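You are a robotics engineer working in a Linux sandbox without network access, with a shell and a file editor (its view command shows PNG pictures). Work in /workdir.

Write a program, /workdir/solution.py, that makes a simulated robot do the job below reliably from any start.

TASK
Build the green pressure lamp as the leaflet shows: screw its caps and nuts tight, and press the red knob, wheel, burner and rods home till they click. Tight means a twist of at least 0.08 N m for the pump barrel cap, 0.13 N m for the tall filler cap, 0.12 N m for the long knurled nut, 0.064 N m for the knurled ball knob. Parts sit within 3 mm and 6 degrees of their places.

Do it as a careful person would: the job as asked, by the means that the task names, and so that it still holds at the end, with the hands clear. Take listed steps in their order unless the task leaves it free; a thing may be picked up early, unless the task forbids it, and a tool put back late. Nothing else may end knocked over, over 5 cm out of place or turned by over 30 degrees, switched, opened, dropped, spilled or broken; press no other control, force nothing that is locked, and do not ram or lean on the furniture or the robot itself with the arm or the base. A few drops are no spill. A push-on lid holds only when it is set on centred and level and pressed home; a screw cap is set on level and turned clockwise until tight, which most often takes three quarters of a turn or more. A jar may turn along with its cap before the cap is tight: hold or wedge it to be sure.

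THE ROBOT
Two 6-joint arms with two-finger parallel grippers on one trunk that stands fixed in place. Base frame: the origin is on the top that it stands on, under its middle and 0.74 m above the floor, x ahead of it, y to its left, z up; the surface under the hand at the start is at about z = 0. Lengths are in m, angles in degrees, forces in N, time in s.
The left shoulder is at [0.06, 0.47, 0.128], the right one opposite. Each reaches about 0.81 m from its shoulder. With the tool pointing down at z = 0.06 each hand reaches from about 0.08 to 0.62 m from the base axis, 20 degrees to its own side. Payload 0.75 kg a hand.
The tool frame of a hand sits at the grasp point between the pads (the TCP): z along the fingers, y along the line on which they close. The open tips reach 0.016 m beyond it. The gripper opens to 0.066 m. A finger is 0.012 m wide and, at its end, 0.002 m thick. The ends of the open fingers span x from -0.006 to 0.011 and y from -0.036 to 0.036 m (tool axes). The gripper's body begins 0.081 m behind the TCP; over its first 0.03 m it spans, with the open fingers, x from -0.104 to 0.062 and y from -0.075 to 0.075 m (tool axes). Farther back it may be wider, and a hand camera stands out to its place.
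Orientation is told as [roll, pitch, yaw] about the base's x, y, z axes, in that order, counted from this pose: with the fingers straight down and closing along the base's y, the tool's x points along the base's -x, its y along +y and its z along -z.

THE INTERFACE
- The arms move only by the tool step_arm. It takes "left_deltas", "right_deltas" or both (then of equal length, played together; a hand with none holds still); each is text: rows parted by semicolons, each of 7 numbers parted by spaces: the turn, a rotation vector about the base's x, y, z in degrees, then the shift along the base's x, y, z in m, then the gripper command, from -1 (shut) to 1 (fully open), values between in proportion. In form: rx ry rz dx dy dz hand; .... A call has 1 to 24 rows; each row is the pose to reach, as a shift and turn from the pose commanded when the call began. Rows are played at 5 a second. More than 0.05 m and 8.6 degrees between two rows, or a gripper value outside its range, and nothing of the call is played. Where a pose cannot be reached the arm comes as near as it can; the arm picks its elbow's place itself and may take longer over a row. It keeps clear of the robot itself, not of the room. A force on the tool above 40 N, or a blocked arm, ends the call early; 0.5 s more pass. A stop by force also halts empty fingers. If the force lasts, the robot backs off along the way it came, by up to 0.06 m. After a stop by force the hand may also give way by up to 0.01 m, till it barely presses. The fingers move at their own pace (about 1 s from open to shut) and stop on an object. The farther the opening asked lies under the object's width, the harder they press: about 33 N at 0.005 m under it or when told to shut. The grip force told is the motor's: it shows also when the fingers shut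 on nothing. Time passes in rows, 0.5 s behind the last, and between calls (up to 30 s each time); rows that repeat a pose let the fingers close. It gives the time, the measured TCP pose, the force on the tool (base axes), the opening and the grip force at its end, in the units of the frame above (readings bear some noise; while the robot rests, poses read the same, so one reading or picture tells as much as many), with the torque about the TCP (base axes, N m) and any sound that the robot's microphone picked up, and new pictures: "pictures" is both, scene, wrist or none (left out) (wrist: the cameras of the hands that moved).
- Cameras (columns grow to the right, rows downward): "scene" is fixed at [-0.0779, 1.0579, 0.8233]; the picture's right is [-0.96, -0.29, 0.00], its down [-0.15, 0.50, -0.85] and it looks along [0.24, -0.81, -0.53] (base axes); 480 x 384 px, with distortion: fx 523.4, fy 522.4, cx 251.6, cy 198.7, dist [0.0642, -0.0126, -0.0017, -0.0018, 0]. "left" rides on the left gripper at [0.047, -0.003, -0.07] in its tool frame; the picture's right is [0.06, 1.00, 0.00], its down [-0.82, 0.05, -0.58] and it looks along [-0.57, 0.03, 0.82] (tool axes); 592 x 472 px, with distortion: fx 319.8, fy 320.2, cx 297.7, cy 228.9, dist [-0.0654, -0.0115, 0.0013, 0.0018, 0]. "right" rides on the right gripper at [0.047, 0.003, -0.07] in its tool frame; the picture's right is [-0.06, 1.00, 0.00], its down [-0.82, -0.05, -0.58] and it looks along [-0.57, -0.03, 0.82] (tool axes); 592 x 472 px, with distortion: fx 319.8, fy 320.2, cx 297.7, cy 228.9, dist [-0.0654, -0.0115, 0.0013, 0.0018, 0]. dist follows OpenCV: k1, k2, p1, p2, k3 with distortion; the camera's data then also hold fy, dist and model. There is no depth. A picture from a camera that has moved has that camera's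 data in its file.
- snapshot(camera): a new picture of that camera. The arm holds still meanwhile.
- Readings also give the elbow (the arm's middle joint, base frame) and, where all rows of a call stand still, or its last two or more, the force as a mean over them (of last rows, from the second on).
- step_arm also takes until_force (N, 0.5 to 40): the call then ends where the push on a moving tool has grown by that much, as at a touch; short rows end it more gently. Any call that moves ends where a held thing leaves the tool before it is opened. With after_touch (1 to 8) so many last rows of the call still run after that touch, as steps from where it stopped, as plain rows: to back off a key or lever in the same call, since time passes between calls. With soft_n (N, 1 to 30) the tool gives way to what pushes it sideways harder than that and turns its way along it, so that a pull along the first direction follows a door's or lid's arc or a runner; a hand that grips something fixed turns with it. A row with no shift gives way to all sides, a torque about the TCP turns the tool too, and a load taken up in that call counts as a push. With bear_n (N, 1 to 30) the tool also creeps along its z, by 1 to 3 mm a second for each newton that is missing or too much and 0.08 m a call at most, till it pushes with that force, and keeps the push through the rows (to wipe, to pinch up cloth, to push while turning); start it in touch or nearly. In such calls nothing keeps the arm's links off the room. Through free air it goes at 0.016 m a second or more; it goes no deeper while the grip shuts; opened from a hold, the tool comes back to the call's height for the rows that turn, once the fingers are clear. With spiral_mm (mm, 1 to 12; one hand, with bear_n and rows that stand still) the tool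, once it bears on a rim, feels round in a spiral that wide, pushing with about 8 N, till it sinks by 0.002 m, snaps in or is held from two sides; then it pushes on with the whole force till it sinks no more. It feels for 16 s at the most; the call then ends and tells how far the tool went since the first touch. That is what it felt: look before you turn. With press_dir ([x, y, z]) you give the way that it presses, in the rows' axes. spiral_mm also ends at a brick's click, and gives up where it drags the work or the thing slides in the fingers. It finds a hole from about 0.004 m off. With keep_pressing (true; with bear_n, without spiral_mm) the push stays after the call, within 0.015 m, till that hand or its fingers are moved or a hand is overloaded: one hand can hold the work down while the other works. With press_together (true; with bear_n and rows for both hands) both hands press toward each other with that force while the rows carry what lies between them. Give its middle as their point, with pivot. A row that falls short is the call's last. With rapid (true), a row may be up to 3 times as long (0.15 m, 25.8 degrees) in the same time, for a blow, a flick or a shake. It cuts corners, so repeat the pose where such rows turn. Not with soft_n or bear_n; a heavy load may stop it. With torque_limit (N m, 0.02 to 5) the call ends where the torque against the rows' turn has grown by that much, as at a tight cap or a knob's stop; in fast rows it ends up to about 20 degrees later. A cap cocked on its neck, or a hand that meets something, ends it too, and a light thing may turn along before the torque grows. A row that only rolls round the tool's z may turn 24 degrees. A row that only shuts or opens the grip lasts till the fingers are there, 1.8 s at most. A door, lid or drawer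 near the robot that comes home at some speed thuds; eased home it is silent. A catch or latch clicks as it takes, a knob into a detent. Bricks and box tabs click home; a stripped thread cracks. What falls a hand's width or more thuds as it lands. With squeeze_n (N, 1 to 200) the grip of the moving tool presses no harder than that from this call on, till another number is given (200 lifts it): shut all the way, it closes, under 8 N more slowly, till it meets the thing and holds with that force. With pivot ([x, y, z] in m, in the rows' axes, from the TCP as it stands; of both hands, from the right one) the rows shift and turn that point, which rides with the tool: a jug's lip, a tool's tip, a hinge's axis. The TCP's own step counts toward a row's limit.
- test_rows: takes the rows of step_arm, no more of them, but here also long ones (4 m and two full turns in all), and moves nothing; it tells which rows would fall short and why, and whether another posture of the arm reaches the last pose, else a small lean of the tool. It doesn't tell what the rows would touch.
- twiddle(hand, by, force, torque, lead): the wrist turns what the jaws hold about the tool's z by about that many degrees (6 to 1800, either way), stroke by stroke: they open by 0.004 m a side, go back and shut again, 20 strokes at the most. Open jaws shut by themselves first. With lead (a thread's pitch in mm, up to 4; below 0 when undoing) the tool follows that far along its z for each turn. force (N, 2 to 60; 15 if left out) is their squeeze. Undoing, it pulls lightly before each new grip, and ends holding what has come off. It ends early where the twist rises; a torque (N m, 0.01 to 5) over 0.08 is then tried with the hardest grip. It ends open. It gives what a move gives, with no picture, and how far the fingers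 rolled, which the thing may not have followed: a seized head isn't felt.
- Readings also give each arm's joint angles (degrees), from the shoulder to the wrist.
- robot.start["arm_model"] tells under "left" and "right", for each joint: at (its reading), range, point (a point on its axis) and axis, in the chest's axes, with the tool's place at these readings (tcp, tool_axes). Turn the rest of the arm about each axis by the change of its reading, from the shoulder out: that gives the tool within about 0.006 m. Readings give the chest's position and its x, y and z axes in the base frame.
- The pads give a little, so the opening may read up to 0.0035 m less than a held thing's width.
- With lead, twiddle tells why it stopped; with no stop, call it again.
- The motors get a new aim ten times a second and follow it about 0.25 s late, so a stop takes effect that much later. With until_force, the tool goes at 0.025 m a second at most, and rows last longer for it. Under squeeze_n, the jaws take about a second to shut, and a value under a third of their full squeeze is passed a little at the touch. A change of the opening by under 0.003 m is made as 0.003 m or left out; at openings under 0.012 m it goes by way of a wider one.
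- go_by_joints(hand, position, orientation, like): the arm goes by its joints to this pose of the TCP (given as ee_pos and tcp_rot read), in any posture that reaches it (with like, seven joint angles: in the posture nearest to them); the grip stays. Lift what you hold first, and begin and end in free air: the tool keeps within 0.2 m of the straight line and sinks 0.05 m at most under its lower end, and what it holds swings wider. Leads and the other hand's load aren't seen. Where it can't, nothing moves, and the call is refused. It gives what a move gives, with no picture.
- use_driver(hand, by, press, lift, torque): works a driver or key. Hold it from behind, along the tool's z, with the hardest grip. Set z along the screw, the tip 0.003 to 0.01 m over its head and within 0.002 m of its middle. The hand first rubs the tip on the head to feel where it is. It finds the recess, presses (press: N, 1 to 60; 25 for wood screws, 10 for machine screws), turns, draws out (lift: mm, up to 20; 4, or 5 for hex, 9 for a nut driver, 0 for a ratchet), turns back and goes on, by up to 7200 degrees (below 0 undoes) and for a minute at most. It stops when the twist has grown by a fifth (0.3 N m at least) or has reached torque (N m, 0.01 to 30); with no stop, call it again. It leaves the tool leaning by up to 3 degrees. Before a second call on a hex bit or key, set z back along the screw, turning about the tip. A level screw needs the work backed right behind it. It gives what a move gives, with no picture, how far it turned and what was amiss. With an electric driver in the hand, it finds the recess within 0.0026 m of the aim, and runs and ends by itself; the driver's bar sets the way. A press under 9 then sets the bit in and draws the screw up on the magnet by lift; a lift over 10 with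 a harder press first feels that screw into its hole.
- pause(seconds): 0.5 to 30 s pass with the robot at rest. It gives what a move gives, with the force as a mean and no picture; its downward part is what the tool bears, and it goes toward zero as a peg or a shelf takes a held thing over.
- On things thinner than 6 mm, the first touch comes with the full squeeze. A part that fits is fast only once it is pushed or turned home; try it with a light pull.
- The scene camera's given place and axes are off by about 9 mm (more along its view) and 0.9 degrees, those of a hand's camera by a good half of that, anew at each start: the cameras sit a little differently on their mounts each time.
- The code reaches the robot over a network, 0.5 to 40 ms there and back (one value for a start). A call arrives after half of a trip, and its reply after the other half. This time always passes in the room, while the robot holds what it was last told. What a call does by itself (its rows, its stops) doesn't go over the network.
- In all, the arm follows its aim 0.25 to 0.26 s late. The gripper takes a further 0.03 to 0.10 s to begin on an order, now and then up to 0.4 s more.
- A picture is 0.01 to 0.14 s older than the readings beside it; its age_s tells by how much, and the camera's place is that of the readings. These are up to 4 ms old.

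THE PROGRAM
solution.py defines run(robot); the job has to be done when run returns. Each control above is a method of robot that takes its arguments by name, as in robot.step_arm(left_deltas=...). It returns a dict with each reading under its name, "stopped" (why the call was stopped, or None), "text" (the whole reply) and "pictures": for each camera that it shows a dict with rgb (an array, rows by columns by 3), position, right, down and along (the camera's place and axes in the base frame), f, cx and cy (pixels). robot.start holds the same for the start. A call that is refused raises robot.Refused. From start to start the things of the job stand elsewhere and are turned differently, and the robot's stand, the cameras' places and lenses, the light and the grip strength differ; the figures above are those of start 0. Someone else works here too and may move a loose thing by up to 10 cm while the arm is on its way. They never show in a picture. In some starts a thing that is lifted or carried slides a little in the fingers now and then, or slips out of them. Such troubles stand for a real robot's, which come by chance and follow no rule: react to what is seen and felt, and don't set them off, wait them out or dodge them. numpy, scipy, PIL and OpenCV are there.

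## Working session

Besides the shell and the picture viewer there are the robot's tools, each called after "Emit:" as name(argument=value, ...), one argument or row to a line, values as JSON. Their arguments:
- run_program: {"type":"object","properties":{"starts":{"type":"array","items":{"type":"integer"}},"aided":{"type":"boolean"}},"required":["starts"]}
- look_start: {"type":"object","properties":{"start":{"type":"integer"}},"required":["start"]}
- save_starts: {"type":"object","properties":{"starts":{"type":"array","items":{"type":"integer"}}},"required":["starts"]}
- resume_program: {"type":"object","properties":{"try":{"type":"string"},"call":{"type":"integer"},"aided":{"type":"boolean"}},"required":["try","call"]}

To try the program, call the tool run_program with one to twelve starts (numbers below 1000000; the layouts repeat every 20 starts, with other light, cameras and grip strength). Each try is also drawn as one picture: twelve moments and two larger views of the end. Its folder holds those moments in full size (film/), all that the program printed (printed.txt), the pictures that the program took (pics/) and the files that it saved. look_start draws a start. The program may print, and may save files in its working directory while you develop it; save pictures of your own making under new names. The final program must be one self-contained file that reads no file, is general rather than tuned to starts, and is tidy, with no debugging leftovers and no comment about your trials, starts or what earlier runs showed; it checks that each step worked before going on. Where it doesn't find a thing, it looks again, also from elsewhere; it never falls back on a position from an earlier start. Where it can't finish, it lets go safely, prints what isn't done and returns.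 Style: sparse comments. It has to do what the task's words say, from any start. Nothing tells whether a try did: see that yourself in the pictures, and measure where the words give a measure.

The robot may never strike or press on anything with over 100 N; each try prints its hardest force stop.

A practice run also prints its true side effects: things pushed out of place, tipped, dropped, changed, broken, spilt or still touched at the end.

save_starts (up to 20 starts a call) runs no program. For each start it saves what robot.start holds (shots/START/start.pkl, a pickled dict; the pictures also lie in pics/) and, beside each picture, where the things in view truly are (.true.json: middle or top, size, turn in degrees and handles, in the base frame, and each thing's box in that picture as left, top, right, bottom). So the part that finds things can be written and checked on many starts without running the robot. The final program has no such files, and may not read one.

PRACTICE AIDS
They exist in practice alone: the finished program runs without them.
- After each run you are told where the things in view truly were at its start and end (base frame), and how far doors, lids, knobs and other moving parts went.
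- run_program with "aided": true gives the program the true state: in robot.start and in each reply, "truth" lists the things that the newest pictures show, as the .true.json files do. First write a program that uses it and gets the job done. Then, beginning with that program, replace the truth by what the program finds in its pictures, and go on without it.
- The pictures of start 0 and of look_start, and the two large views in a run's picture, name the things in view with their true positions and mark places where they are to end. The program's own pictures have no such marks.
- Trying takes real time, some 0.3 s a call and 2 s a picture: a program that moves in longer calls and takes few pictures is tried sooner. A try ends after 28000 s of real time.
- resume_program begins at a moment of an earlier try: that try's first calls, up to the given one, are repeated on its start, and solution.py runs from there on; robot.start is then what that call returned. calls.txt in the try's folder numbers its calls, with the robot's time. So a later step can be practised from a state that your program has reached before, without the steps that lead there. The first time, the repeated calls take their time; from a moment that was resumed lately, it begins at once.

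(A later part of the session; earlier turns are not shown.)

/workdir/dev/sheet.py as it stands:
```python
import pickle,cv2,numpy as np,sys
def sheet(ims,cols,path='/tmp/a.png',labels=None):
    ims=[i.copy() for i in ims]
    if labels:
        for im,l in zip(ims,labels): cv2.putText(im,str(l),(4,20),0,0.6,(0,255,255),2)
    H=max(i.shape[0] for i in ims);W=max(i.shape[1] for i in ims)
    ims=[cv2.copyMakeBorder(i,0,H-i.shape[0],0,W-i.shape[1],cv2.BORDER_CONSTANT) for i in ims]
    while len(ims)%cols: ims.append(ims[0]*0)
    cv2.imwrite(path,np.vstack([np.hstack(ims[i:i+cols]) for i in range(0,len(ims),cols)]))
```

```bash
cd /workdir/dev; cat p2_models.py dbg.py exp9.py build.py; cat params.json | tr -d '\n ' | cut -c1-3000
```

```text
# ---------------------------------------------------------------- the kit
# The board's frame: z = 0 on the table, the tank's seat at x = y = 0. A part's frame sits at its foot.

BOARD_TOP = 12.0
BOSSES = [(sx * $bo_d, sy * $bo_d) for sx, sy in ((1, -1), (-1, -1), (1, 1), (-1, 1))]
ROD_RACK = [(4, 385), (-29, 340), (-62, 385), (-95, 340)]
BURNER_RACK, STRAINER_RACK, PEG = (-5, -170), (-10, -375), (-85, -130)


def tube(outer, inner, top, x, y):
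    return Lathe(BRASS, [(outer, 56), (outer, top), (inner, top, HOLE), (0, top)], (x, y, 0))


def can(stuff, radius, height, hole=0.0):
    return [Lathe(stuff, [(0, 0), (radius, 0), (radius, height), *[(hole, height, HOLE)] * (hole > 0), (0, height)])]


def bore(stuff, radius, height, x, y):
    return Lathe(stuff, [(radius, height), (radius, 0)], (x, y, 0))


SHAPES = {
    'board': [box(WOOD, $bx, 0, 11.5, BOARD_TOP, $bl, $bw),
              *holder(*BURNER_RACK, $bb_r), *holder(-10, -255, $gb_r), *holder(-10, -315, $pb_r),
              *holder(*STRAINER_RACK, $sb_r), *[shape for at in ROD_RACK for shape in holder(*at, $rb_r)],
              Lathe(BLOCK, [($peg_r, 12), ($peg_r, $peg_z), (0, $peg_z)], (*PEG, 0)),
              *[box(BLOCK, *$cl_d * heading(a * DEG)[:2], 12, $cl_z, $cl_w, $cl_l, a) for a in (0, $cl_a, -$cl_a)],
              *[box(BLOCK, x, y + side * apart, 12, 22, length, $rail_w) for side in (-1, 1) for x, y, apart, length
                in ((110, 330, $rail_y, $rail_l), (110, 175, $rail_py, $rail_pl), (-55, 262, $rail_by, $rail_bl))]],
    'tank': [Lathe(GREEN, [($tR, 0), ($tR, $tz1), ($tR2, $tz2), ($tR3, $tz3), ($sR, $tz4), ($sR, $sz), (0, $sz)]),
             tube($ct_R, $ct_r, $ct_z, 0, 0), tube($st_R, $st_r, $st_z, -27, 0),
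             tube($fn_R, $fn_r, $fn_z, 0, 58), tube($pn_R, $pn_r, $pn_z, 0, -58),
             Lathe(BRASS, [($v_R, 56), ($v_R, $v_z), ($v_r, $v_z, STEEL), ($v_r, $v_z2), (0, $v_z2)], (-58, 0, 0))],
    'plunger': [Lathe(ANY, [(0, 0), ($pg_R, 0), ($pg_R, $pg_c), ($pg_r, $pg_c, STEEL), ($pg_r, $pg_z0, BRASS),
                            ($pg_F, $pg_z0), ($pg_F, $pg_z1), ($pg_r, $pg_z1, STEEL), ($pg_r, $pg_h), (0, $pg_h)])],
    'pump cap': can(BRASS, $pc_R, $pc_h, $pc_r),
    'knob': can(RED, $rk_R, $rk_h),
    'strainer': [Lathe(BRASS, [(0, 0), ($sn_b, 0), ($sn_b, $sn_z), ($sn_R, $sn_z), ($sn_R, $sn_h),
                               ($sn_r, $sn_h, ANY), (0, $sn_h)])],
    'wheel': can(DARK, $wh_R, $wh_h),
    'filler cap': can(BRASS, $fc_R, $fc_h),
    'collar': [Lathe(ANY, [($co_r, 0), ($co_R, 0), ($co_R, $co_h, STEEL), ($co_r, $co_h, ANY), ($co_r, 0)])],
    'plate': [Lathe(MATT, [($pl_c, 0), ($pl_R, 0), ($pl_R, $pl_t), ($pl_Ro, $pl_t), ($pl_Ro, $pl_h), ($pl_Ri, $pl_h),
                            ($pl_Ri, $pl_t), ($pl_c, $pl_t), ($pl_c, 0)], holes=[(-27, 0, $pl_s)]),
              bore(MATT, $pl_s, $pl_t, -27, 0),
              *[Lathe(MATT, [($bo_R, $pl_t), ($bo_R, $bo_h), ($bo_r, $bo_h, ANY), (0, $bo_h)], (*at, 0))
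                for at in BOSSES]],
    'baffle': [Lathe(BRASS, [($bf_Ri, 0), ($bf_R, 0), ($bf_R, $bf_t), ($bf_Ro, $bf_z2), ($bf_Ro, $bf_h),
                             ($bf_Ri, $bf_h), ($bf_Ri, 0)], holes=[(-27, 0, $bf_s)]),
               bore(BRASS, $bf_s, $bf_z3, -27, 0)],
    'generator': [Lathe(BRASS, [(0, 0), ($ge_r, 0), ($ge_r, $ge_z0), ($ge_R, $ge_z0), ($ge_R, $ge_z1), ($ge_r, $ge_z1),
                                ($ge_r, $ge_z2), ($ge_t, $ge_h), (0, $ge_h)])],
    'nut': [Lathe(BRASS, [(0, 0, HOLE), ($nu_b, 0, BRASS), ($nu_R, 0), ($nu_R, $nu_h), ($nu_r, $nu_h, HOLE), (0, $nu_h)])],
    'burner': [Lathe(BRASS, [(0, 0), ($bu_r0, 0), ($bu_r0, $bu_z0), ($bu_R, $bu_z0), ($bu_R, $bu_z1), ($bu_r, $bu_z1),
                             ($bu_r, $bu_zb + 2)]),
               Lathe(STEEL, [($bu_sr, $bu_zt - 2), ($bu_sr, $bu_h), (0, $bu_h)]),
               box(BRASS, $bu_x, 0, $bu_zb, $bu_zt, $bu_l, $bu_w),
               Lathe(BRASS, [(0, -$bu_ce), ($bu_cr, -$bu_ce), ($bu_cr, $bu_ce), (0, $bu_ce)], (0, 0, $bu_cz), Y),
               Lathe(BRASS, [(0, $bu_sz), ($bu_sR, $bu_sz), ($bu_sR, $bu_zb + 1)], (-27, 0, 0)),
               *[Lathe(WHITE, [(0, $bu_m0), (5, $bu_m1), ($bu_m2, $bu_m3), ($bu_mr, 56), ($bu_m4, 69), ($bu_m5, 75),
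                               ($bu_cr, $bu_m6, BRASS), ($bu_cr, $bu_cz)], (0, side * $bu_cy, 0)) for side in (-1, 1)]],
    'rod': [Lathe(STEEL, [(0, 0), ($ro_r, 0), ($ro_r, $ro_zc), ($ro_R, $ro_z0), ($ro_R, $ro_z1), ($ro_r2, $ro_z1),
                          ($ro_r2, $ro_z2), ($ro_t, $ro_h), (0, $ro_h)])],
    'globe': [Lathe(GLASS, [($gl_r, 0), ($gl_R, 0), ($gl_R, $gl_h), ($gl_r, $gl_h), ($gl_r, 0)])],
    'ring': [Lathe(MATT, [($rg_Ri, 0), ($rg_R, 0), ($rg_R, $rg_t), ($rg_Ro, $rg_t), ($rg_Ro, $rg_h), ($rg_Ri, $rg_h),
                           ($rg_Ri, 0)], holes=[(*at, $rg_r) for at in BOSSES]),
             *[bore(MATT, $rg_r, $rg_t, *at) for at in BOSSES]],
    'hood': [Lathe(GREEN, [(0, 0), ($hd_f, 0), ($hd_f, $hd_z0), ($hd_R, $hd_z0), ($hd_R, $hd_z1), ($hd_r1, $hd_z2), ($hd_r1, $hd_z3),
                           ($hd_r2, $hd_z3), ($hd_r2, $hd_z4), ($hd_r3, $hd_h), ($hd_r, $hd_h, HOLE), (0, $hd_h)])],
    'ball': [Lathe(BRASS, [(0, 0, HOLE), (3, 0, BRASS), ($ba_b, 0), ($ba_b, $ba_z0), ($ba_R0, $ba_z1), ($ba_R, $ba_z2), ($ba_R, $ba_z3),
                           ($ba_r, $ba_z4), (0, $ba_h)])],
}
PARTS = ('plunger', 'pump cap', 'knob', 'strainer', 'wheel', 'filler cap', 'collar', 'plate', 'baffle', 'generator',
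         'nut', 'burner', 'rod 1', 'rod 2', 'rod 3', 'rod 4', 'globe', 'ring', 'hood', 'ball')
REVERSIBLE = ('collar', 'globe')
LARGE = ('collar', 'plate', 'baffle', 'burner', 'globe', 'ring', 'hood')
HOMES = {'plate': spot(110, 175, 22), 'ring': spot(110, 330, 22), 'baffle': spot(-55, 262, 22),
         'generator': spot(-10, -255, 16), 'plunger': spot(-10, -315, 12), 'strainer': spot(*STRAINER_RACK, 14),
         'burner': spot(*BURNER_RACK, 15), **{f'rod {k + 1}': spot(*at, 12) for k, at in enumerate(ROD_RACK)}}
ZONES = {'collar': ((-140, 110), (30, 220)), 'globe': ((60, -240), (180, -20)), 'hood': ((60, -400), (180, -280)),
         'burner': ((-70, -215), (40, -105)),
         **dict.fromkeys(('pump cap', 'knob', 'strainer', 'wheel', 'filler cap', 'nut', 'ball'), ((-235, -410), (120, 20)))}


def finger(side):
    """One finger in the tool's axes, as if shut: its blade, and the shoulder and carriage behind that."""
    blade = [($f_xf, $f_y0, $f_z), ($f_xb, $f_y0, $f_z), ($f_xf, $f_t, $f_z), ($f_xb, $f_t, $f_z),
             ($f_xf2, $f_yb, -40), ($f_xf2, $f_yo, -40), ($f_xb2, $f_yb, -40), ($f_xb2, $f_yo, -40)]
    shoulder = itertools.product((-24, $f_sx), (7, $f_sy), ($f_sz, -82))
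    return [Hull(FINGER, np.array(blade) * [1, side, 1]), Hull(FINGER, np.array(list(shoulder)) * [1, side, 1])]


FINGERS = {side: finger(side) for side in (-1, 1)}
HAND = [box(BODY, 0, 0, -112, -72, 50, 152), box(BODY, -64, 0, -150, -80, 82, 50),
        box(BODY, 44, 0, -98, -66, 38, 26), box(BODY, 0, 0, -235, -112, 66, 66)]
FOREARM = [box(BODY, 0, 0, -30, 320, 56, 70)]
# ---- development logging
import os, pickle, time, traceback, sys
np.set_printoptions(precision=2, suppress=True, linewidth=200)
START = int(os.getcwd().split('start')[-1]) if 'start' in os.getcwd() else -1
OUT, LOG = open('out.txt', 'w'), open('log.pkl', 'wb')
LIMIT = 1e9
class TimeUp(Exception): pass
class Rec:
    def __init__(s, robot):
        s.r, s.start, s.Refused, s.n, s.clock = robot, robot.start, robot.Refused, 0, 0
    def __getattr__(s, name):
        def f(**k):
            if s.clock > LIMIT: raise TimeUp()
            try: r = getattr(s.r, name)(**k)
            except s.Refused as e:
                say('REFUSED', name, e); pickle.dump((name, k, str(e)), LOG); raise
            s.n += 1; s.clock = r.get('clock', s.clock); s.truth = r.get('truth')
            pickle.dump((name, k, {**r, 'pictures': {c: {a: b for a, b in p.items() if a != 'rgb'} for c, p in (r.get('pictures') or {}).items()}}), LOG); LOG.flush()
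            extra = [l for l in r.get('text', '').split('\n') if l and not l.startswith(('clock', 'left', 'right', 'chest'))]
            if name != 'snapshot' and (extra or r.get('stopped')): say('   >>', name, r.get('stopped'), '|'.join(extra)[:400])
            return r
        return f
REC = None
def say(*a): print('%d/%.0f' % (REC.n, REC.clock) if REC else '', *a, file=OUT, flush=True)
KEY = {'pump cap': 'pump barrel cap', 'filler cap': 'tall filler cap', 'nut': 'long knurled nut', 'ball': 'knurled ball knob'}
NOW = None
def truly():
    return [(t['yaw'], t['centre'][2]) for t in getattr(REC, 'truth', None) or [] if t['name'] == KEY.get(NOW)] if REC and 'truth' in vars(REC) else ''
def pose(T): return '(%.1f %.1f %.1f|%.1f %.1f %.1f)' % (*T[:3, 3] / MM, *rotvec(T[:3, :3]) / DEG)
_fit = World.fit
def fit_logged(self, views, things, *a, **k):
    before = [t.T for t in things]; cam = views[0].arm.camera()
    q = _fit(self, views, things, *a, **k)
    say('  fit', ''.join(v.arm.side[0] + str(v.n) for v in views), [t.name for t in things] if len(things) < 4 else len(things), '%.2f' % q, self.count, 'cam %.1f' % (norm(gap(cam, views[0].T)[:3]) / MM),
        ' '.join('%s %.1f' % (t.name, norm(gap(t.T, b)[:3]) / MM) for t, b in zip(things, before) if norm(gap(t.T, b)[:3]) > .5 * MM))
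    note(self, views, things, q)
    return q
def note(self, views, things, q):
    for view in views: pickle.dump(('fit', view.n, dict(side=view.arm.side, T=view.arm.camera(), q=q, hand={a.side: (a.T, a.opening) for a in self.arms}, fitted=[t.name for t in things], things={n: t.T for n, t in self.things.items()})), LOG)
_track = track
def track(views, part, *a):
    r = _track(views, part, *a); note(views[0].arm.world, views, [part], r); return r
World.fit = fit_logged
_snap = World.snap
def snap_logged(self, arm):
    view = _snap(self, arm); view.n = REC.n; return view
World.snap = snap_logged
def wrap_run(f):
    def run(robot):
        global REC
        REC = Rec(robot); t0 = time.time()
        pickle.dump(('start', None, {**robot.start, 'pictures': {c: {a: b for a, b in p.items() if a != 'rgb'} for c, p in robot.start['pictures'].items()}}), LOG)
        try: f(REC)
        except Exception: say(traceback.format_exc())
        say('END wall %.0f cpu %.0f' % (time.time() - t0, time.process_time())); LOG.flush()
    return run
def report(world):
    import json, glob
    NAMES={'leather-cupped plunger':'plunger','fuel strainer':'strainer','perforated collar':'collar','burner plate':'plate','brass heat baffle':'baffle','straight generator':'generator','clean glass globe':'globe','frame top ring':'ring','green enamel hood':'hood','pump barrel cap':'pump cap','red pump knob':'knob','tall filler cap':'filler cap','black valve handwheel':'wheel','long knurled nut':'nut','twin-mantle burner':'burner'}
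    tr = {NAMES.get(t['name']): np.array(t['centre']) for f in glob.glob(f'/workdir/shots/{START%20}/pics/*.true.json') for t in json.load(open(f))['things']}
    org = np.r_[tr['plate'][:2] - [.11, .175], 0]
    say('SURVEY', ' '.join('%s:%s' % (n, 'MISSING' if n not in world.things else '%.0f' % (norm(apply(world.things[n].T, (world.things[n].cloud.max(0) + world.things[n].cloud.min(0)) / 2) - tr[n] + org) / MM) if n in tr else pose(world.things[n].T)) for n in ZONES))

import io, glob
class _P(pickle.Pickler):
    def persistent_id(s, o):
        if isinstance(o, Rec): return 'robot'
        if isinstance(o, type) and globals().get(o.__name__) is o and o.__module__ == Rec.__module__: return o.__name__
class _U(pickle.Unpickler):
    def persistent_load(s, k): return REC if k == 'robot' else globals()[k]
def checkpoint(world, tag):
    data = dict(P=world.P, members=[m.side if isinstance(m, Arm) else m.name for m in world.members],
                arms={a.side: {k: v for k, v in vars(a).items() if k not in ('world', 'other', 'fingers', 'held', 'body', 'forearm', 'view')} for a in world.arms},
                things={n: (t.local, None if t.parent is None else t.parent.name, t.slot, t.firm) for n, t in world.kit.items()}, known=list(world.things))
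    pickle.dump(data, open('ck_%.1f.pkl' % REC.clock, 'wb')); say('CHECKPOINT', tag)
def restore(robot):
    f = sorted(glob.glob('/workdir/runs/*_start%d/ck_%.1f.pkl' % (START, robot.start['clock'])))[-1]
    d = pickle.load(open(f, 'rb')); world = World.__new__(World)
    world.robot, world.P, world.sounds = robot, d['P'], []
    world.troubles, world.last_seen, world.fixed, world.setbacks = (Trouble, robot.Refused, ValueError), {}, set(), 0
    world.board = Thing('board', SHAPES['board'])
    world.kit = {name: Thing(name, SHAPES[name.rstrip(' 1234')]) for name in ('tank', *PARTS)}
    for n, (local, parent, slot, firm) in d['things'].items():
        t = world.kit[n]; t.local, t.parent, t.slot, t.firm = local, world.kit.get(parent, world.board if parent == 'board' else None), slot, firm
    world.things = {n: world.kit.get(n, world.board) for n in d['known']}
    world.arms = [Arm.__new__(Arm), Arm.__new__(Arm)]; world.left, world.right = world.arms
    for a, side, o in zip(world.arms, ('left', 'right'), world.arms[::-1]):
        vars(a).update(d['arms'][side]); a.world, a.other, a.held = world, o, None
        a.fingers = [Thing('finger', FINGERS[k], frame(k * Y * a.opening / 2), parent=a) for k in (-1, 1)]
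        a.body, a.forearm = Thing('hand', HAND, parent=a), Thing('forearm', FOREARM)
    for a in world.arms: world.snap(a)
    world.members = [getattr(world, n) if n in ('left', 'right') else world.kit[n] for n in d['members']]
    say('RESTORED', f); return world
def begin(robot):
    if robot.start['clock'] > 1: return restore(robot)
    world = World(robot); survey(world); report(world); checkpoint(world, 'survey'); return world
STEP = {s.name: s for s in STEPS}
def do(world, names):
    global NOW
    for n in names:
        NOW = n; say('STEP', n); t0 = REC.clock
        ok = build_in(world, STEP[n])
        say('RESULT', n, ok, '%.0fs' % (REC.clock - t0), pose(world.things[n].local) if n in world.things else 'lost', world.sounds)
        if not any(a.held for a in world.arms): checkpoint(world, n)
        if not ok: return False
    return True
ALL = [s.name for s in STEPS]
TRIES = 6
LIMIT = 2700
def run(robot):
    world = begin(robot)
    do(world, ALL)
    for a in world.arms: park(a)
run = wrap_run(run)
import re,json,glob,sys
D='/workdir/dev/'
def fill(s,P,nd=1): return re.sub(r'\$(\w+)',lambda m:('%g'%round(P[m[1]],nd)) if nd<4 else repr(float(P[m[1]])),s)
def source(upto='pz',dev=True):
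    P=json.load(open(D+'params.json'))
    s=''.join(fill(open(f).read(),P) for f in sorted(glob.glob(D+'p[0-9a-z]_*.py')) if f[len(D):][:2]<=upto)
    return s if dev else ''.join(l for l in s.splitlines(True) if not l.rstrip().endswith('#D'))
if __name__=='__main__':
    s=source(dev=len(sys.argv)>1)
    for f in sys.argv[1:]: s+='\n\n'+open(D+f).read()
    compile(s,'solution.py','exec');open('/workdir/solution.py','w').write(s);print(len(s.split('\n')),'lines')
{"ba_R":12.4,"ba_h":22.0,"ba_r":9.1,"bb_r":6.3,"bf_R":36.85,"bf_Ri":9.57,"bf_Ro":12.87,"bf_h":10.57,"bf_s":6.69,"bf_t":1.13,"bf_z2":2.77,"bf_z3":2.42,"bl":318.82,"bo_R":6.11,"bo_d":42.03,"bo_h":12.75,"bo_r":2.94,"bu_R":7.88,"bu_cr":2.94,"bu_cy":26.05,"bu_cz":92.7,"bu_h":156.66,"bu_l":42.4,"bu_m0":44.65,"bu_m1":46.11,"bu_mr":10.55,"bu_r":5.85,"bu_r0":5.81,"bu_sR":8.23,"bu_sr":2.94,"bu_sz":78.53,"bu_w":15.05,"bu_x":-13.98,"bu_z0":10.67,"bu_z1":13.78,"bu_zb":89.44,"bu_zt":96.27,"bw":819.32,"bx":29.69,"cl_a":120.0,"cl_d":87.33,"cl_l":34.64,"cl_w":14.58,"cl_z":25.2,"co_R":40.09,"co_h":45.76,"co_r":38.2,"ct_R":8.79,"ct_r":5.94,"ct_z":123.12,"f_t":0.65,"f_xb":-1.6,"f_xb2":-21.43,"f_xf":8.68,"f_xf2":20.17,"f_y0":-0.05,"f_yb":5.54,"f_yo":24.15,"fc_R":14.49,"fc_h":21.15,"fn_R":11.17,"fn_r":8.11,"fn_z":79.73,"gb_r":3.4,"ge_R":5.25,"ge_h":81.92,"ge_r":2.85,"ge_t":1.22,"ge_z0":11.59,"ge_z1":12.86,"ge_z2":76.84,"gl_R":49.2,"gl_h":99.0,"gl_r":46.51,"hd_R":65.42,"hd_h":52.7,"hd_r":3.89,"hd_r1":26.0,"hd_r2":28.96,"hd_r3":8.44,"hd_z0":8.0,"hd_z1":8.6,"hd_z2":24.6,"hd_z3":47.6,"hd_z4":48.3,"nu_R":10.3,"nu_b":6.0,"nu_h":30.0,"nu_r":3.3,"pb_r":8.04,"pc_R":13.5,"pc_h":14.12,"pc_r":3.5,"peg_r":5.43,"peg_z":22.28,"pg_F":7.24,"pg_R":7.5,"pg_c":7.0,"pg_h":64.61,"pg_r":2.96,"pg_z0":32.95,"pg_z1":36.15,"pl_R":66.97,"pl_Ri":50.7,"pl_Ro":52.96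,"pl_c":9.74,"pl_h":8.45,"pl_s":6.65,"pl_t":2.45,"pn_R":9.93,"pn_r":7.4,"pn_z":75.98,"rail_l":129.5,"rail_w":7.6,"rail_y":32.0,"rb_r":3.7,"rg_R":66.94,"rg_Ri":50.79,"rg_Ro":52.88,"rg_h":9.79,"rg_r":3.3,"rg_t":2.71,"rk_R":9.79,"rk_h":14.53,"ro_R":5.16,"ro_h":94.06,"ro_r":2.95,"ro_r2":2.36,"ro_t":0.74,"ro_z0":82.1,"ro_z1":84.97,"ro_z2":90.9,"sR":33.99,"sb_r":8.05,"sn_R":10.45,"sn_b":7.28,"sn_h":20.1,"sn_r":7.38,"sn_z":13.01,"st_R":5.77,"st_r":3.09,"st_z":126.01,"sz":68.66,"tR":78.1,"tR2":77.22,"tR3":75.61,"tz1":52.0,"tz2":57.58,"tz3":60.59,"tz4":61.2,"v_R":7.46,"v_r":3.31,"v_z":76.02,"v_z2":83.98,"wh_R":14.14,"wh_h":12.79,"f_z":15.29,"f_sx":24.5,"f_sy":28.0,"f_sz":-41.0,"bu_ce":25.78,"ba_b":7.7,"bu_m2":8.59,"bu_m3":50.01,"bu_m4":10.94,"bu_m5":8.9,"bu_m6":78.57,"ba_R0":11.0,"hd_f":44.0,"rail_py":28.0,"rail_pl":109.7,"rail_by":16.0,"rail_bl":55.8,"ba_z0":3.0,"ba_z1":4.6,"ba_z2":7.2,"ba_z3":17.0,"ba_z4":21.6,"ro_zc":78.65}
```

```bash
cd /workdir/runs; grep -l "pop" */out.txt | head; for f in $(grep -l "STEP ball" */out.txt); do echo "== $f $(grep -c 'turn ' $f) $(grep 'RESULT ball' $f | cut -c1-200)"; done; cat /tmp/seg; cat /workdir/dev/t_job.py
```

```text
015_start42/out.txt
015_start43/out.txt
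015_start53/out.txt
015_start54/out.txt
== 012_start21/out.txt 25 
== 013_start34/out.txt 185 1724/1837 RESULT ball False 612s (1.1 -0.1 259.3|0.6 0.5 -103.9) []
== 013_start35/out.txt 137 1449/1612 RESULT ball True 464s (0.7 0.3 259.8|-1.7 0.8 -76.2) []
== 013_start36/out.txt 141 1937/2706 RESULT ball False 617s lost []
== 013_start37/out.txt 176 2086/2185 RESULT ball True 598s (-1.4 -0.9 259.7|1.4 -1.1 -91.9) []
== 013_start39/out.txt 117 2225/3016 RESULT ball True 499s (-0.4 -1.7 259.6|1.3 -1.3 -29.2) []
== 015_start41/out.txt 184 2028/2140 RESULT ball True 466s (-0.1 -0.7 259.3|0.7 -0.1 -13.6) []
== 015_start42/out.txt 183 2135/2316 RESULT ball True 553s (0.2 0.3 260.5|0.4 0.1 -105.6) ['heard: pop']
== 015_start49/out.txt 143 2328/2256 RESULT ball False 448s lost ['heard: thud']
== 015_start53/out.txt 178 2055/2196 RESULT ball True 459s (0.7 -0.2 259.5|2.0 -0.6 -74.6) []
== 015_start54/out.txt 259 2125/2256 RESULT ball True 555s (0.2 -0.1 259.8|2.1 -1.0 -104.4) ['heard: pop']
#!/bin/bash
awk -v a="STEP $2\$" '$0~a{f=1;next} /STEP /{f=0} f' /workdir/runs/${R:-013}_start$1/out.txt
from t_plan import *
import off,traceback
G=vars(off);LOUD=[]
def say_(*a):
    s=' '.join(map(str,a))
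    if any(k in s for k in('plan','hold','TROUBLE','watch')): LOUD.append(s)
G['say']=say_;G['traceback']=traceback
B0=frame(np.array([68.6,-194,16.9])*MM,rot(np.array([-46.5,-53.2,-16.7])*DEG));C0=np.array([14,-138,0])*MM
def full(st,seed=0):
    rb,w=mkworld(st);tr=truth_of(st);o=origin(tr);rnd=np.random.default_rng(st+100*seed)
    for a in w.arms: a.view=View(rb.start['pictures'][a.side],a.camera(),a.wood);a.view.arm=a
    for n,T in HOMES.items(): w.put(n,T,spread(1,1))
    for n in ZONES:
        c=np.array(tr[n]['centre'])-o if n in tr else np.array([-.16,-.04,0]) if n=='ball' else np.array([-.18,-.12,.01])
        if n=='burner':
            if tr[n]['tilt']>10: w.put(n,frame(c*[1,1,0],rot(Z*(tr[n]['yaw']+130)*DEG))@shifted(B0,-C0),spread(1,1))
        elif n=='nut':
            R=rot(Z*rnd.uniform(0,6.3))@rot(Y*90*DEG);c[2]=floor(c)+.0103;w.put(n,frame(c-R@Z*.015,R),spread(1,1))
        else:
            if n=='ball':
                O=np.vstack([apply(t.T,t.cloud) for t in list(w.things.values())[1:]])
                while 1:
                    c=np.r_[rnd.uniform(-.2,-.15),rnd.uniform(-.29,-.02),0]
                    if norm(O[:,:2]-c[:2],axis=1).min()>.035: break
            w.put(n,frame(np.r_[c[:2],floor(c)]),spread(1,1))
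    return rb,w
S={}
def look_(arm): arm.view.T=arm.camera();return arm.view
def observe_(arm,part,*a):
    if part is not arm.held and 'T' in S:
        part.local=inv(part.parent.T)@S.pop('T')
    return True
_move,_press,_screw=move,press,screw
def move_(w,step,plan):
    _rel=G['release']
    def rel(arm,grip,host):
        S['T']=shifted(plan.place.pose(w,arm.held),-step.deeper*Z*(step.falls and plan.place is step.place));_rel(arm,grip,host)
    G['release']=rel
    try:_move(w,step,plan)
    finally:G['release']=_rel
def press_(w,step):
    w.sounds.append('snap');S['T']=shifted(w.things[step.name].T,-step.deeper*Z);_press(w,step)
def screw_(w,step):
    S['n']=0;S['T']=shifted(w.things[step.name].T,-step.deeper*Z);_screw(w,step)
def run_(s,angle,pace,*a):
    s.to(angle,pace);S['n']+=1;return 1.0*(S['n']>1)
def inspect_(w,part):
    _p=G['which_way'];G['which_way']=lambda p,*a:(p.T,.8,1)
    try:_inspect(w,part)
    finally:G['which_way']=_p
_inspect=inspect
_grip=Arm.grip
def grip_(s,o,**k): _grip(s,o or S['width'],**k)
def close_(arm,grip,part): S['width']=max(grip.width,1e-4);arm.grip(0)
G.update(look=look_,observe=observe_,track=lambda *a:True,move=move_,press=press_,screw=screw_,inspect=inspect_,close=close_)
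Arm.grip=grip_;Stroke.tighten=run_
if __name__=='__main__':
  verbose='-v' in sys.argv
  for st in map(int,[a for a in sys.argv[1:] if a!='-v']):
    rb,w=full(st%20,st//20);T0=time.process_time()
    for a,y in((w.left,170),(w.right,-250)): aim(a,np.array([0,y,15])*MM,0,65,.3)
    out=[]
    for step in STEPS:
        t0=time.process_time();LOUD.clear();r0=rb.rows
        ok=build_in(w,step)
        P=[s for s in LOUD if 'plan' in s]
        if len(P)>1 or not ok or float(P[0].split('cost ')[1].split()[0])>6: out.append('%s%s[%s]'%(step.name,'' if ok else '!!!',' '.join(s.split(' to ')[0].split()[-1][0]+s.split('cost ')[1].split()[0] for s in P)))
        if verbose or not ok: print(step.name,*LOUD[:12],sep='\n',flush=True)
    for a in w.arms: park(a)
    print('START',st,'%.0fs'%(time.process_time()-T0),' '.join(out),flush=True)
```

```bash
cd /workdir/dev; cat off.py | head -80; cat ed.py
```

```text
import pickle,json,sys,os,time,glob
sys.path.insert(0,'/workdir/dev')
import build
say=truly=lambda *a:None
def pose(T): return '(%.1f %.1f %.1f|%.1f %.1f %.1f)' % (*T[:3, 3] / MM, *rotvec(T[:3, :3]) / DEG)
exec(build.source())
from sheet import sheet
if os.path.exists('/tmp/a.png'): os.remove('/tmp/a.png')
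np.set_printoptions(precision=2,suppress=True,linewidth=200)
class Fake:
    class Refused(Exception): pass
    def __init__(s,start): s.start=start;s.now=start
    def step_arm(s,**k): return s.now
    def snapshot(s,camera): return s.now
def draw(view,E,k=1,crop=None,col=(255,0,255),gam=.8):
    im=(255*(view.rgb[:,:,::-1].clip(0,255)/255)**gam).astype(np.uint8)
    im=cv2.resize(im,None,fx=k,fy=k,interpolation=cv2.INTER_CUBIC)
    if E is not None:
        u,v=view.pixels(E.uv)
        for a,b in zip((u+.5)*k-.5,(v+.5)*k-.5): cv2.circle(im,(int(a*16),int(b*16)),int(11 if k<3 else 18),col,-1,cv2.LINE_AA,4)
    if crop is not None:
        c=np.array(view.pixels(view.project(np.array([crop[0]]))))[:,0]*k; h=crop[1]
        im=cv2.getRectSubPix(im,(2*h,2*h),(float(c[0]),float(c[1])))
    return im[::-1,::-1]
NAMES={'leather-cupped plunger':'plunger','fuel strainer':'strainer','perforated collar':'collar','burner plate':'plate','brass heat baffle':'baffle','straight generator':'generator','clean glass globe':'globe','frame top ring':'ring','green enamel hood':'hood','pump barrel cap':'pump cap','red pump knob':'knob','tall filler cap':'filler cap','black valve handwheel':'wheel','long knurled nut':'nut','twin-mantle burner':'burner','frame rod':'rod'}
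def truth_of(st):
    o={}
    for f in glob.glob(f'/workdir/shots/{st%20}/pics/*.true.json'):
        j=json.load(open(f))
        for t in (j if isinstance(j,list) else j.get('things',j.get('truth'))): o[NAMES.get(t['name'],t['name'])]=t
    return o
def origin(tr): return np.array([tr['plate']['centre'][0]-.110,tr['plate']['centre'][1]-.175,0])
def load_log(run):
    d=glob.glob(f'/workdir/runs/{run}')[0];f=open(d+'/log.pkl','rb');L=[]
    try:
        while 1: L.append(pickle.load(f))
    except (EOFError,pickle.UnpicklingError): pass
    calls={};fits={};n=0
    for a,b,c in L:
        if a=='start': calls[0]=('start',{},c)
        elif a=='fit': fits.setdefault(b,[]).append(c)
        elif a!='note' and not isinstance(c,str): n+=1;calls[n]=(a,b,c)
    return d,calls,fits
def pic(d,calls,n,cam=None):
    P=calls[n][2]['pictures'];cam=cam or list(P)[0]
    k=sum(cam in calls[i][2]['pictures'] for i in range(n))
    F=sorted(glob.glob(f'{d}/pics/*_{cam}.png'),key=lambda f:int(os.path.basename(f).split('_')[0]))
    return {**P[cam],'rgb':cv2.imread(F[k])[:,:,::-1]}
def logged_view(d,calls,fits,n,k=-1):
    f=fits[n][k];v=View(pic(d,calls,n),f['T'],(4.78,.235,-.415));v.n=n;v.side=f['side']
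    v.things={m:Thing(m,SHAPES[m.rstrip(' 1234')],T) for m,T in f['things'].items()}
    v.fingers=[Thing('finger',FINGERS[s],T@frame(s*Y*o/2)) for T,o in f['hand'].values() for s in(-1,1)]
    v.scene=[*v.things.values(),*v.fingers];v.fitted=f['fitted'];return v
def show(items,cols=3,k=1,crop=None,only=None,plain=False):
    ims=[];lab=[]
    for run,ns in items:
        d,calls,fits=load_log(run)
        for n in ns:
            if n in fits:
                v=logged_view(d,calls,fits,n);th=[t for t in v.scene if only is None or t.name in only]
                c=None if crop is None else ((apply(v.things[crop[0]].T,np.array(crop[1])*MM) if isinstance(crop[0],str) else np.array(crop[1])*MM),crop[2])
                if plain: ims.append(draw(v,None,k,c));lab.append(n)
                ims.append(draw(v,Edges(v,th,v.scene,4),k,c))
            else: ims.append(pic(d,calls,n)['rgb'][::-1,::-1,::-1])
            lab.append(f'{run[-3:]} {n}')
    sheet(ims,cols,labels=lab)
class Replay:
    class Refused(Exception): pass
    def __init__(s,run):
        s.d,s.calls,s.fits=load_log(run);s.n=0;s.start=s.calls[0][2]
    def next_view(s,w):
        while s.n+1 in s.calls:
            a,k,r=s.calls[s.n+1]
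            if a=='snapshot':
                v=w.snap(w.left if k['camera']=='left' else w.right);v.n=s.n;return v
            w.call('step_arm')
    def step_arm(s,**k): s.n+=1;return s.calls[s.n][2]
    def snapshot(s,camera): s.n+=1;return {'pictures':{camera:pic(s.d,s.calls,s.n)}}
def joint_log(run,side,n0,n1):
    d,calls,fits=load_log(run)
def sub(f,a,b,n=1):
    s=open(f).read(); assert s.count(a)>=1,(f,a); open(f,'w').write(s.replace(a,b) if n==0 else s.replace(a,b,n))
def between(f,a,b,new):
    s=open(f).read(); i=s.index(a); j=s.index(b,i) if b else len(s); open(f,'w').write(s[:i]+new+s[j:])
```

```bash
cd /workdir/runs; for s in 42 54; do echo "=== $s"; R=015 /tmp/seg $s ball | grep -v "  fit\|creep" | grep -B7 -A4 "pop" | grep -v RESULT | cut -c1-170 | head -30; done; echo; grep -n "pop" 015_start43/out.txt 015_start53/out.txt | cut -c1-200; echo; R=015 /tmp/seg 41 ball | grep "stroke\|hold" | cut -c1-150 | tail -22; R=015 /tmp/seg 41 ball | grep " turn " | tail -22 | cut -c1-150
```

```text
=== 42
2078/2245      turn True 75.0 74.4 [  1.83   4.77 282.67] [ -4.  -10.4   0.8] twist 0.02 op 24.1 []
2082/2247    observe ball True (1.5 4.4 272.0|0.9 -0.3 -111.0) local (0.3 -0.7 259.9|1.1 -0.3 -105.5)
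2082/2247    stroke False borne 0.00 (0.3 -0.7 259.9|1.1 -0.3 -105.5) tank (0.7 5.1 12.1|-0.0 0.1 -5.5)
2083/2251      turn True 0.0 0.2 [  3.12   5.51 280.97] [-7.1 -5.6 -3.4] twist -0.23 op 31.1 []
2087/2254    gripped opening 22.9 [9.  8.6 3.5]
2088/2259      turn True 64.0 63.6 [  2.24   4.94 280.95] [ -4.5 -10.4  -0.5] twist 0.01 op 22.9 []
2089/2261      turn True 75.0 75.0 [  2.04   4.95 280.86] [ -4.9 -10.2  -0.4] twist 0.04 op 22.9 []
2091/2263    >> step_arm None heard: pop
2093/2263    observe ball True (1.3 4.1 273.1|0.6 -0.1 -110.5) local (0.4 1.0 261.0|0.7 -0.1 -105.5)
2093/2263    stroke False borne 0.03 (0.4 1.0 261.0|0.7 -0.1 -105.5) tank (0.1 3.1 12.1|-0.0 0.1 -5.0)
2094/2268      turn True 0.0 0.3 [  2.85   5.79 280.84] [-7.2 -5.6 -2.3] twist -0.24 op 30.7 []
2098/2271    gripped opening 23.7 [-7.2 -6.  -0.3]
--
2125/2309      turn True 3.0 3.1 [  1.29   3.8  281.73] [7.4 4.1 3. ] twist 0.08 op 22.9 []
2126/2310      turn True 4.5 4.5 [  1.11   3.94 281.78] [6.5 3.9 4. ] twist 0.13 op 22.9 []
2127/2310      turn True 6.0 6.0 [  1.06   4.01 281.62] [6.7 3.4 3.4] twist 0.11 op 22.9 []
2128/2311      turn True 7.5 7.5 [  1.45   5.04 281.92] [6.3 3.4 3.5] twist 0.31 op 22.9 []
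2132/2314    observe ball True (1.8 4.7 272.6|0.6 -0.1 -111.3) local (0.3 0.2 260.5|0.8 -0.1 -105.6)
2132/2314    stroke True borne 0.21 (0.3 0.2 260.5|0.8 -0.1 -105.6) tank (0.8 4.4 12.1|-0.0 0.1 -5.8)
2135/2316    observe ball True (1.7 4.7 272.6|0.3 0.2 -111.3) local (0.2 0.3 260.5|0.4 0.1 -105.6)
2135/2316 CHECKPOINT ball
2137/2324 END wall 4242 cpu 233
=== 54
1985/2052      turn True 9.1 9.2 [ -5.5   -1.38 280.09] [6.9 3.6 5.4] twist 0.03 op 22.8 []
1986/2053    >> step_arm None stops so far: 1, the hardest at 45 N
1986/2053      turn True 10.6 10.9 [ -5.22  -1.54 280.05] [6.9 2.6 4.1] twist 0.05 op 22.8 []
1987/2053    >> step_arm None stops so far: 1, the hardest at 45 N
1987/2053      turn True 12.1 12.0 [ -5.36  -1.62 280.1 ] [7.9 5.4 5.6] twist 0.01 op 22.8 []
1988/2057    >> step_arm None stops so far: 1, the hardest at 45 N
1988/2057      turn True 76.1 75.9 [ -8.32  -0.8  281.09] [-2.9 -7.5 -7.6] twist -0.05 op 22.8 []
1989/2061    >> step_arm None heard: pop|stops so far: 1, the hardest at 45 N
1989/2061      turn True 105.0 104.3 [ -7.    -0.63 290.61] [-3.2 -9.7 -6.3] twist -0.01 op 22.8 []
1990/2062    >> step_arm None stops so far: 1, the hardest at 45 N
1991/2062    >> step_arm None stops so far: 1, the hardest at 45 N
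1993/2062    observe ball False (-5.9 -1.9 271.9|1.9 -1.1 -111.5) local (0.1 -0.1 259.7|2.1 -1.0 -104.4)
--
2118/2251      turn True 10.5 10.3 [ -6.71  -1.65 283.25] [7.7 5.5 3.1] twist 0.22 op 25.2 []
2119/2252    >> step_arm None stops so far: 1, the hardest at 45 N
2120/2253    >> step_arm None stops so far: 1, the hardest at 45 N
2122/2253    observe ball False (-5.5 -3.6 272.0|1.9 -1.3 -121.2) local (0.2 -0.1 259.8|2.1 -1.1 -104.4)
2122/2253    stroke True borne 0.16 (0.2 -0.1 259.8|2.1 -1.0 -104.4) tank (-6.3 -3.4 12.2|-0.0 0.2 -16.7)
2123/2256    >> step_arm None stops so far: 1, the hardest at 45 N
2125/2256    observe ball False (-5.4 -3.5 272.0|1.9 -1.3 -120.9) local (0.2 -0.1 259.8|2.1 -1.0 -104.4)
2125/2256 CHECKPOINT ball
2126/2260    >> step_arm None stops so far: 1, the hardest at 45 N
2127/2264    >> step_arm None stops so far: 1, the hardest at 45 N
2128/2264    >> go_by_joints None stops so far: 1, the hardest at 45 N

015_start43/out.txt:2841:1650/1718    >> step_arm None heard: pop|stops so far: 1, the hardest at 40 N
015_start43/out.txt:2850:1652/1724    >> step_arm stopped in row 21 (right hand): the force on the tool passed its limit at 40 N (the readings are from after the stop); the commanded pose is now the m
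015_start43/out.txt:2871:1658/1733    >> step_arm stopped in row 7 (right hand): the force on the tool passed its limit at 44 N (the readings are from after the stop); the commanded pose is now the me
015_start43/out.txt:2912:1670/1760    >> step_arm None heard: pop|stops so far: 4, the hardest at 44 N
015_start53/out.txt:2494:1615/1664    >> step_arm None heard: pop
015_start53/out.txt:2509:1618/1665 RESULT ring True 73s (0.6 -1.2 198.3|0.3 -0.1 -89.8) ['heard: pop', 'heard: snap']

1810/1796    stroke False borne 0.00 (0.2 -0.3 264.3|0.2 0.4 -13.6) tank (-5.8 0.4 12.2|-0.1 0.1 -10.5)
1820/1814    stroke False borne 0.00 (0.4 -0.2 264.1|-0.0 0.3 -13.5) tank (-6.1 -0.2 12.2|-0.1 0.1 -10.9)
1830/1830    stroke False borne 0.01 (0.4 -0.1 263.9|-0.2 0.2 -13.5) tank (-6.3 -0.4 12.2|-0.1 0.1 -11.0)
1840/1847    stroke False borne 0.01 (0.6 0.1 263.7|-0.2 0.2 -13.5) tank (-6.7 -0.6 12.2|-0.1 0.1 -11.1)
1850/1860    stroke False borne 0.01 (0.8 0.3 263.4|-0.2 0.4 -13.5) tank (-7.0 -0.8 12.2|-0.1 0.1 -11.3)
1859/1875    stroke False borne 0.01 (1.0 0.4 263.2|-0.2 0.3 -13.5) tank (-7.3 -0.9 12.2|-0.1 0.1 -11.5)
1869/1891    stroke False borne 0.00 (1.0 0.5 263.0|-0.2 0.3 -13.5) tank (-7.2 -1.1 12.2|-0.1 0.1 -11.6)
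1879/1907    stroke False borne 0.01 (1.1 0.5 262.7|-0.1 0.3 -13.5) tank (-7.5 -0.9 12.2|-0.1 0.1 -11.4)
1889/1923    stroke False borne 0.00 (1.2 0.5 262.5|-0.1 0.3 -13.5) tank (-7.4 -0.9 12.2|-0.1 0.1 -11.3)
1899/1937    stroke False borne 0.01 (1.1 0.5 262.2|-0.1 0.3 -13.5) tank (-7.5 -0.9 12.2|-0.1 0.1 -11.3)
1909/1952    stroke False borne 0.01 (1.1 0.6 261.9|-0.0 0.4 -13.5) tank (-7.8 -0.8 12.2|-0.1 0.1 -11.0)
1919/1967    stroke False borne 0.01 (1.1 0.5 261.7|-0.0 0.4 -13.5) tank (-7.8 -0.8 12.2|-0.1 0.1 -10.8)
1929/1981    stroke False borne 0.00 (1.1 0.6 261.4|0.1 0.3 -13.5) tank (-7.8 -0.8 12.2|-0.1 0.1 -10.7)
1939/1996    stroke False borne 0.00 (1.1 0.5 261.2|0.1 0.2 -13.5) tank (-7.8 -0.8 12.2|-0.1 0.1 -10.5)
1949/2012    stroke False borne 0.01 (1.1 0.5 260.9|0.1 0.1 -13.6) tank (-7.9 -0.9 12.2|-0.1 0.1 -10.5)
1959/2028    stroke False borne 0.03 (1.1 0.5 260.7|0.1 0.0 -13.6) tank (-7.9 -0.8 12.2|-0.1 0.1 -10.5)
1969/2048    stroke False borne 0.00 (1.2 0.5 260.4|0.2 0.0 -13.6) tank (-8.1 -0.7 12.2|-0.1 0.1 -10.4)
1978/2066    stroke False borne 0.00 (1.2 0.5 260.2|0.3 -0.0 -13.5) tank (-8.2 -0.6 12.2|-0.1 0.1 -10.5)
1989/2085    stroke False borne 0.00 (1.2 0.6 260.0|0.3 -0.1 -13.6) tank (-8.1 -0.5 12.2|-0.1 0.1 -10.5)
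1999/2104    stroke False borne 0.00 (1.2 0.5 259.7|0.2 -0.2 -13.6) tank (-8.0 -0.5 12.2|-0.1 0.1 -10.3)
2014/2126    stroke False borne 0.12 (0.8 0.1 259.4|0.3 -0.4 -13.5) tank (-6.7 0.4 12.2|-0.1 0.1 -9.0)
2025/2137    stroke True borne 0.18 (0.1 -0.4 259.3|0.8 0.1 -13.5) tank (-6.5 0.6 12.2|-0.1 0.1 -8.9)
1960/2032      turn True 0.0 -0.1 [ -5.53  -0.71 284.49] [-6.9 -5.9 -3.3] twist -0.25 op 30.6 []
1964/2044      turn True 64.0 63.6 [ -5.53   0.1  284.08] [-1.2 -3.3  0.5] twist -0.04 op 23.6 []
1965/2046      turn True 90.0 89.7 [ -5.47   0.07 283.92] [-1.7 -6.5  0.8] twist 0.01 op 23.6 []
1970/2053      turn True 0.0 -0.2 [ -5.27  -0.1  285.02] [-7.7 -5.1 -4.4] twist -0.27 op 30.6 []
1973/2062      turn True 64.0 63.8 [ -5.49   0.37 282.95] [-1.8 -4.  -0.2] twist -0.09 op 23.6 []
1974/2064      turn True 90.0 89.7 [ -5.52   0.1  282.88] [-1.3 -4.6  0.2] twist 0.02 op 23.6 []
1979/2071      turn True 0.0 -0.1 [ -5.99  -0.69 283.62] [-7.2 -5.1 -4.4] twist -0.28 op 30.4 []
1984/2080      turn True 64.0 63.6 [ -5.34   0.46 285.1 ] [-2.2 -2.7  0.6] twist -0.05 op 23.6 []
1985/2082      turn True 90.0 89.6 [ -5.29   0.02 284.4 ] [-0.3 -5.1  0.7] twist 0.01 op 23.6 []
1990/2090      turn True 0.0 0.1 [ -5.56   1.1  285.42] [-7.2 -5.1 -4. ] twist -0.24 op 30.6 []
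1994/2100      turn True 64.0 63.8 [ -4.84   0.8  283.56] [-3.5 -6.3 -0.5] twist -0.10 op 23.6 []
1995/2102      turn True 90.0 90.0 [ -5.05   0.57 283.05] [-0.1 -4.8 -0.3] twist -0.01 op 23.6 []
2000/2108      turn True 0.0 0.1 [ -6.15   1.2  283.97] [-7.8 -5.7 -4.1] twist -0.28 op 30.6 []
2005/2118      turn True 64.0 63.9 [ -5.97  -0.18 284.08] [-3. -7.  1.] twist -0.06 op 23.6 []
2006/2121      turn True 90.0 89.5 [ -6.03   0.   283.88] [-0.8 -4.9 -0.2] twist 0.10 op 23.6 []
2007/2121      turn True 91.5 91.7 [ -6.03  -0.09 283.93] [-0.4 -5.6  0.3] twist 0.13 op 23.6 []
2008/2122      turn True 93.0 92.9 [ -6.61  -0.67 284.04] [ 0.3 -5.3  0.1] twist 0.12 op 23.6 []
2009/2123      turn True 94.5 94.6 [ -6.44  -0.48 284.  ] [-0.2 -4.7  0.1] twist 0.12 op 23.6 []
2010/2124      turn True 96.0 95.8 [ -7.05  -0.62 283.89] [ 1.1 -5.4  0.3] twist 0.08 op 23.6 []
2015/2131      turn True 0.0 -0.0 [ -5.39  -0.74 284.59] [-7.8 -6.3 -3.9] twist -0.27 op 30.6 []
2020/2135      turn True 1.5 1.2 [ -5.62   0.37 282.74] [10.4  8.4  4. ] twist 0.21 op 23.4 []
2021/2135      turn True 3.0 2.9 [ -5.65   0.47 282.73] [11.   8.1  3.3] twist 0.14 op 23.6 []
```

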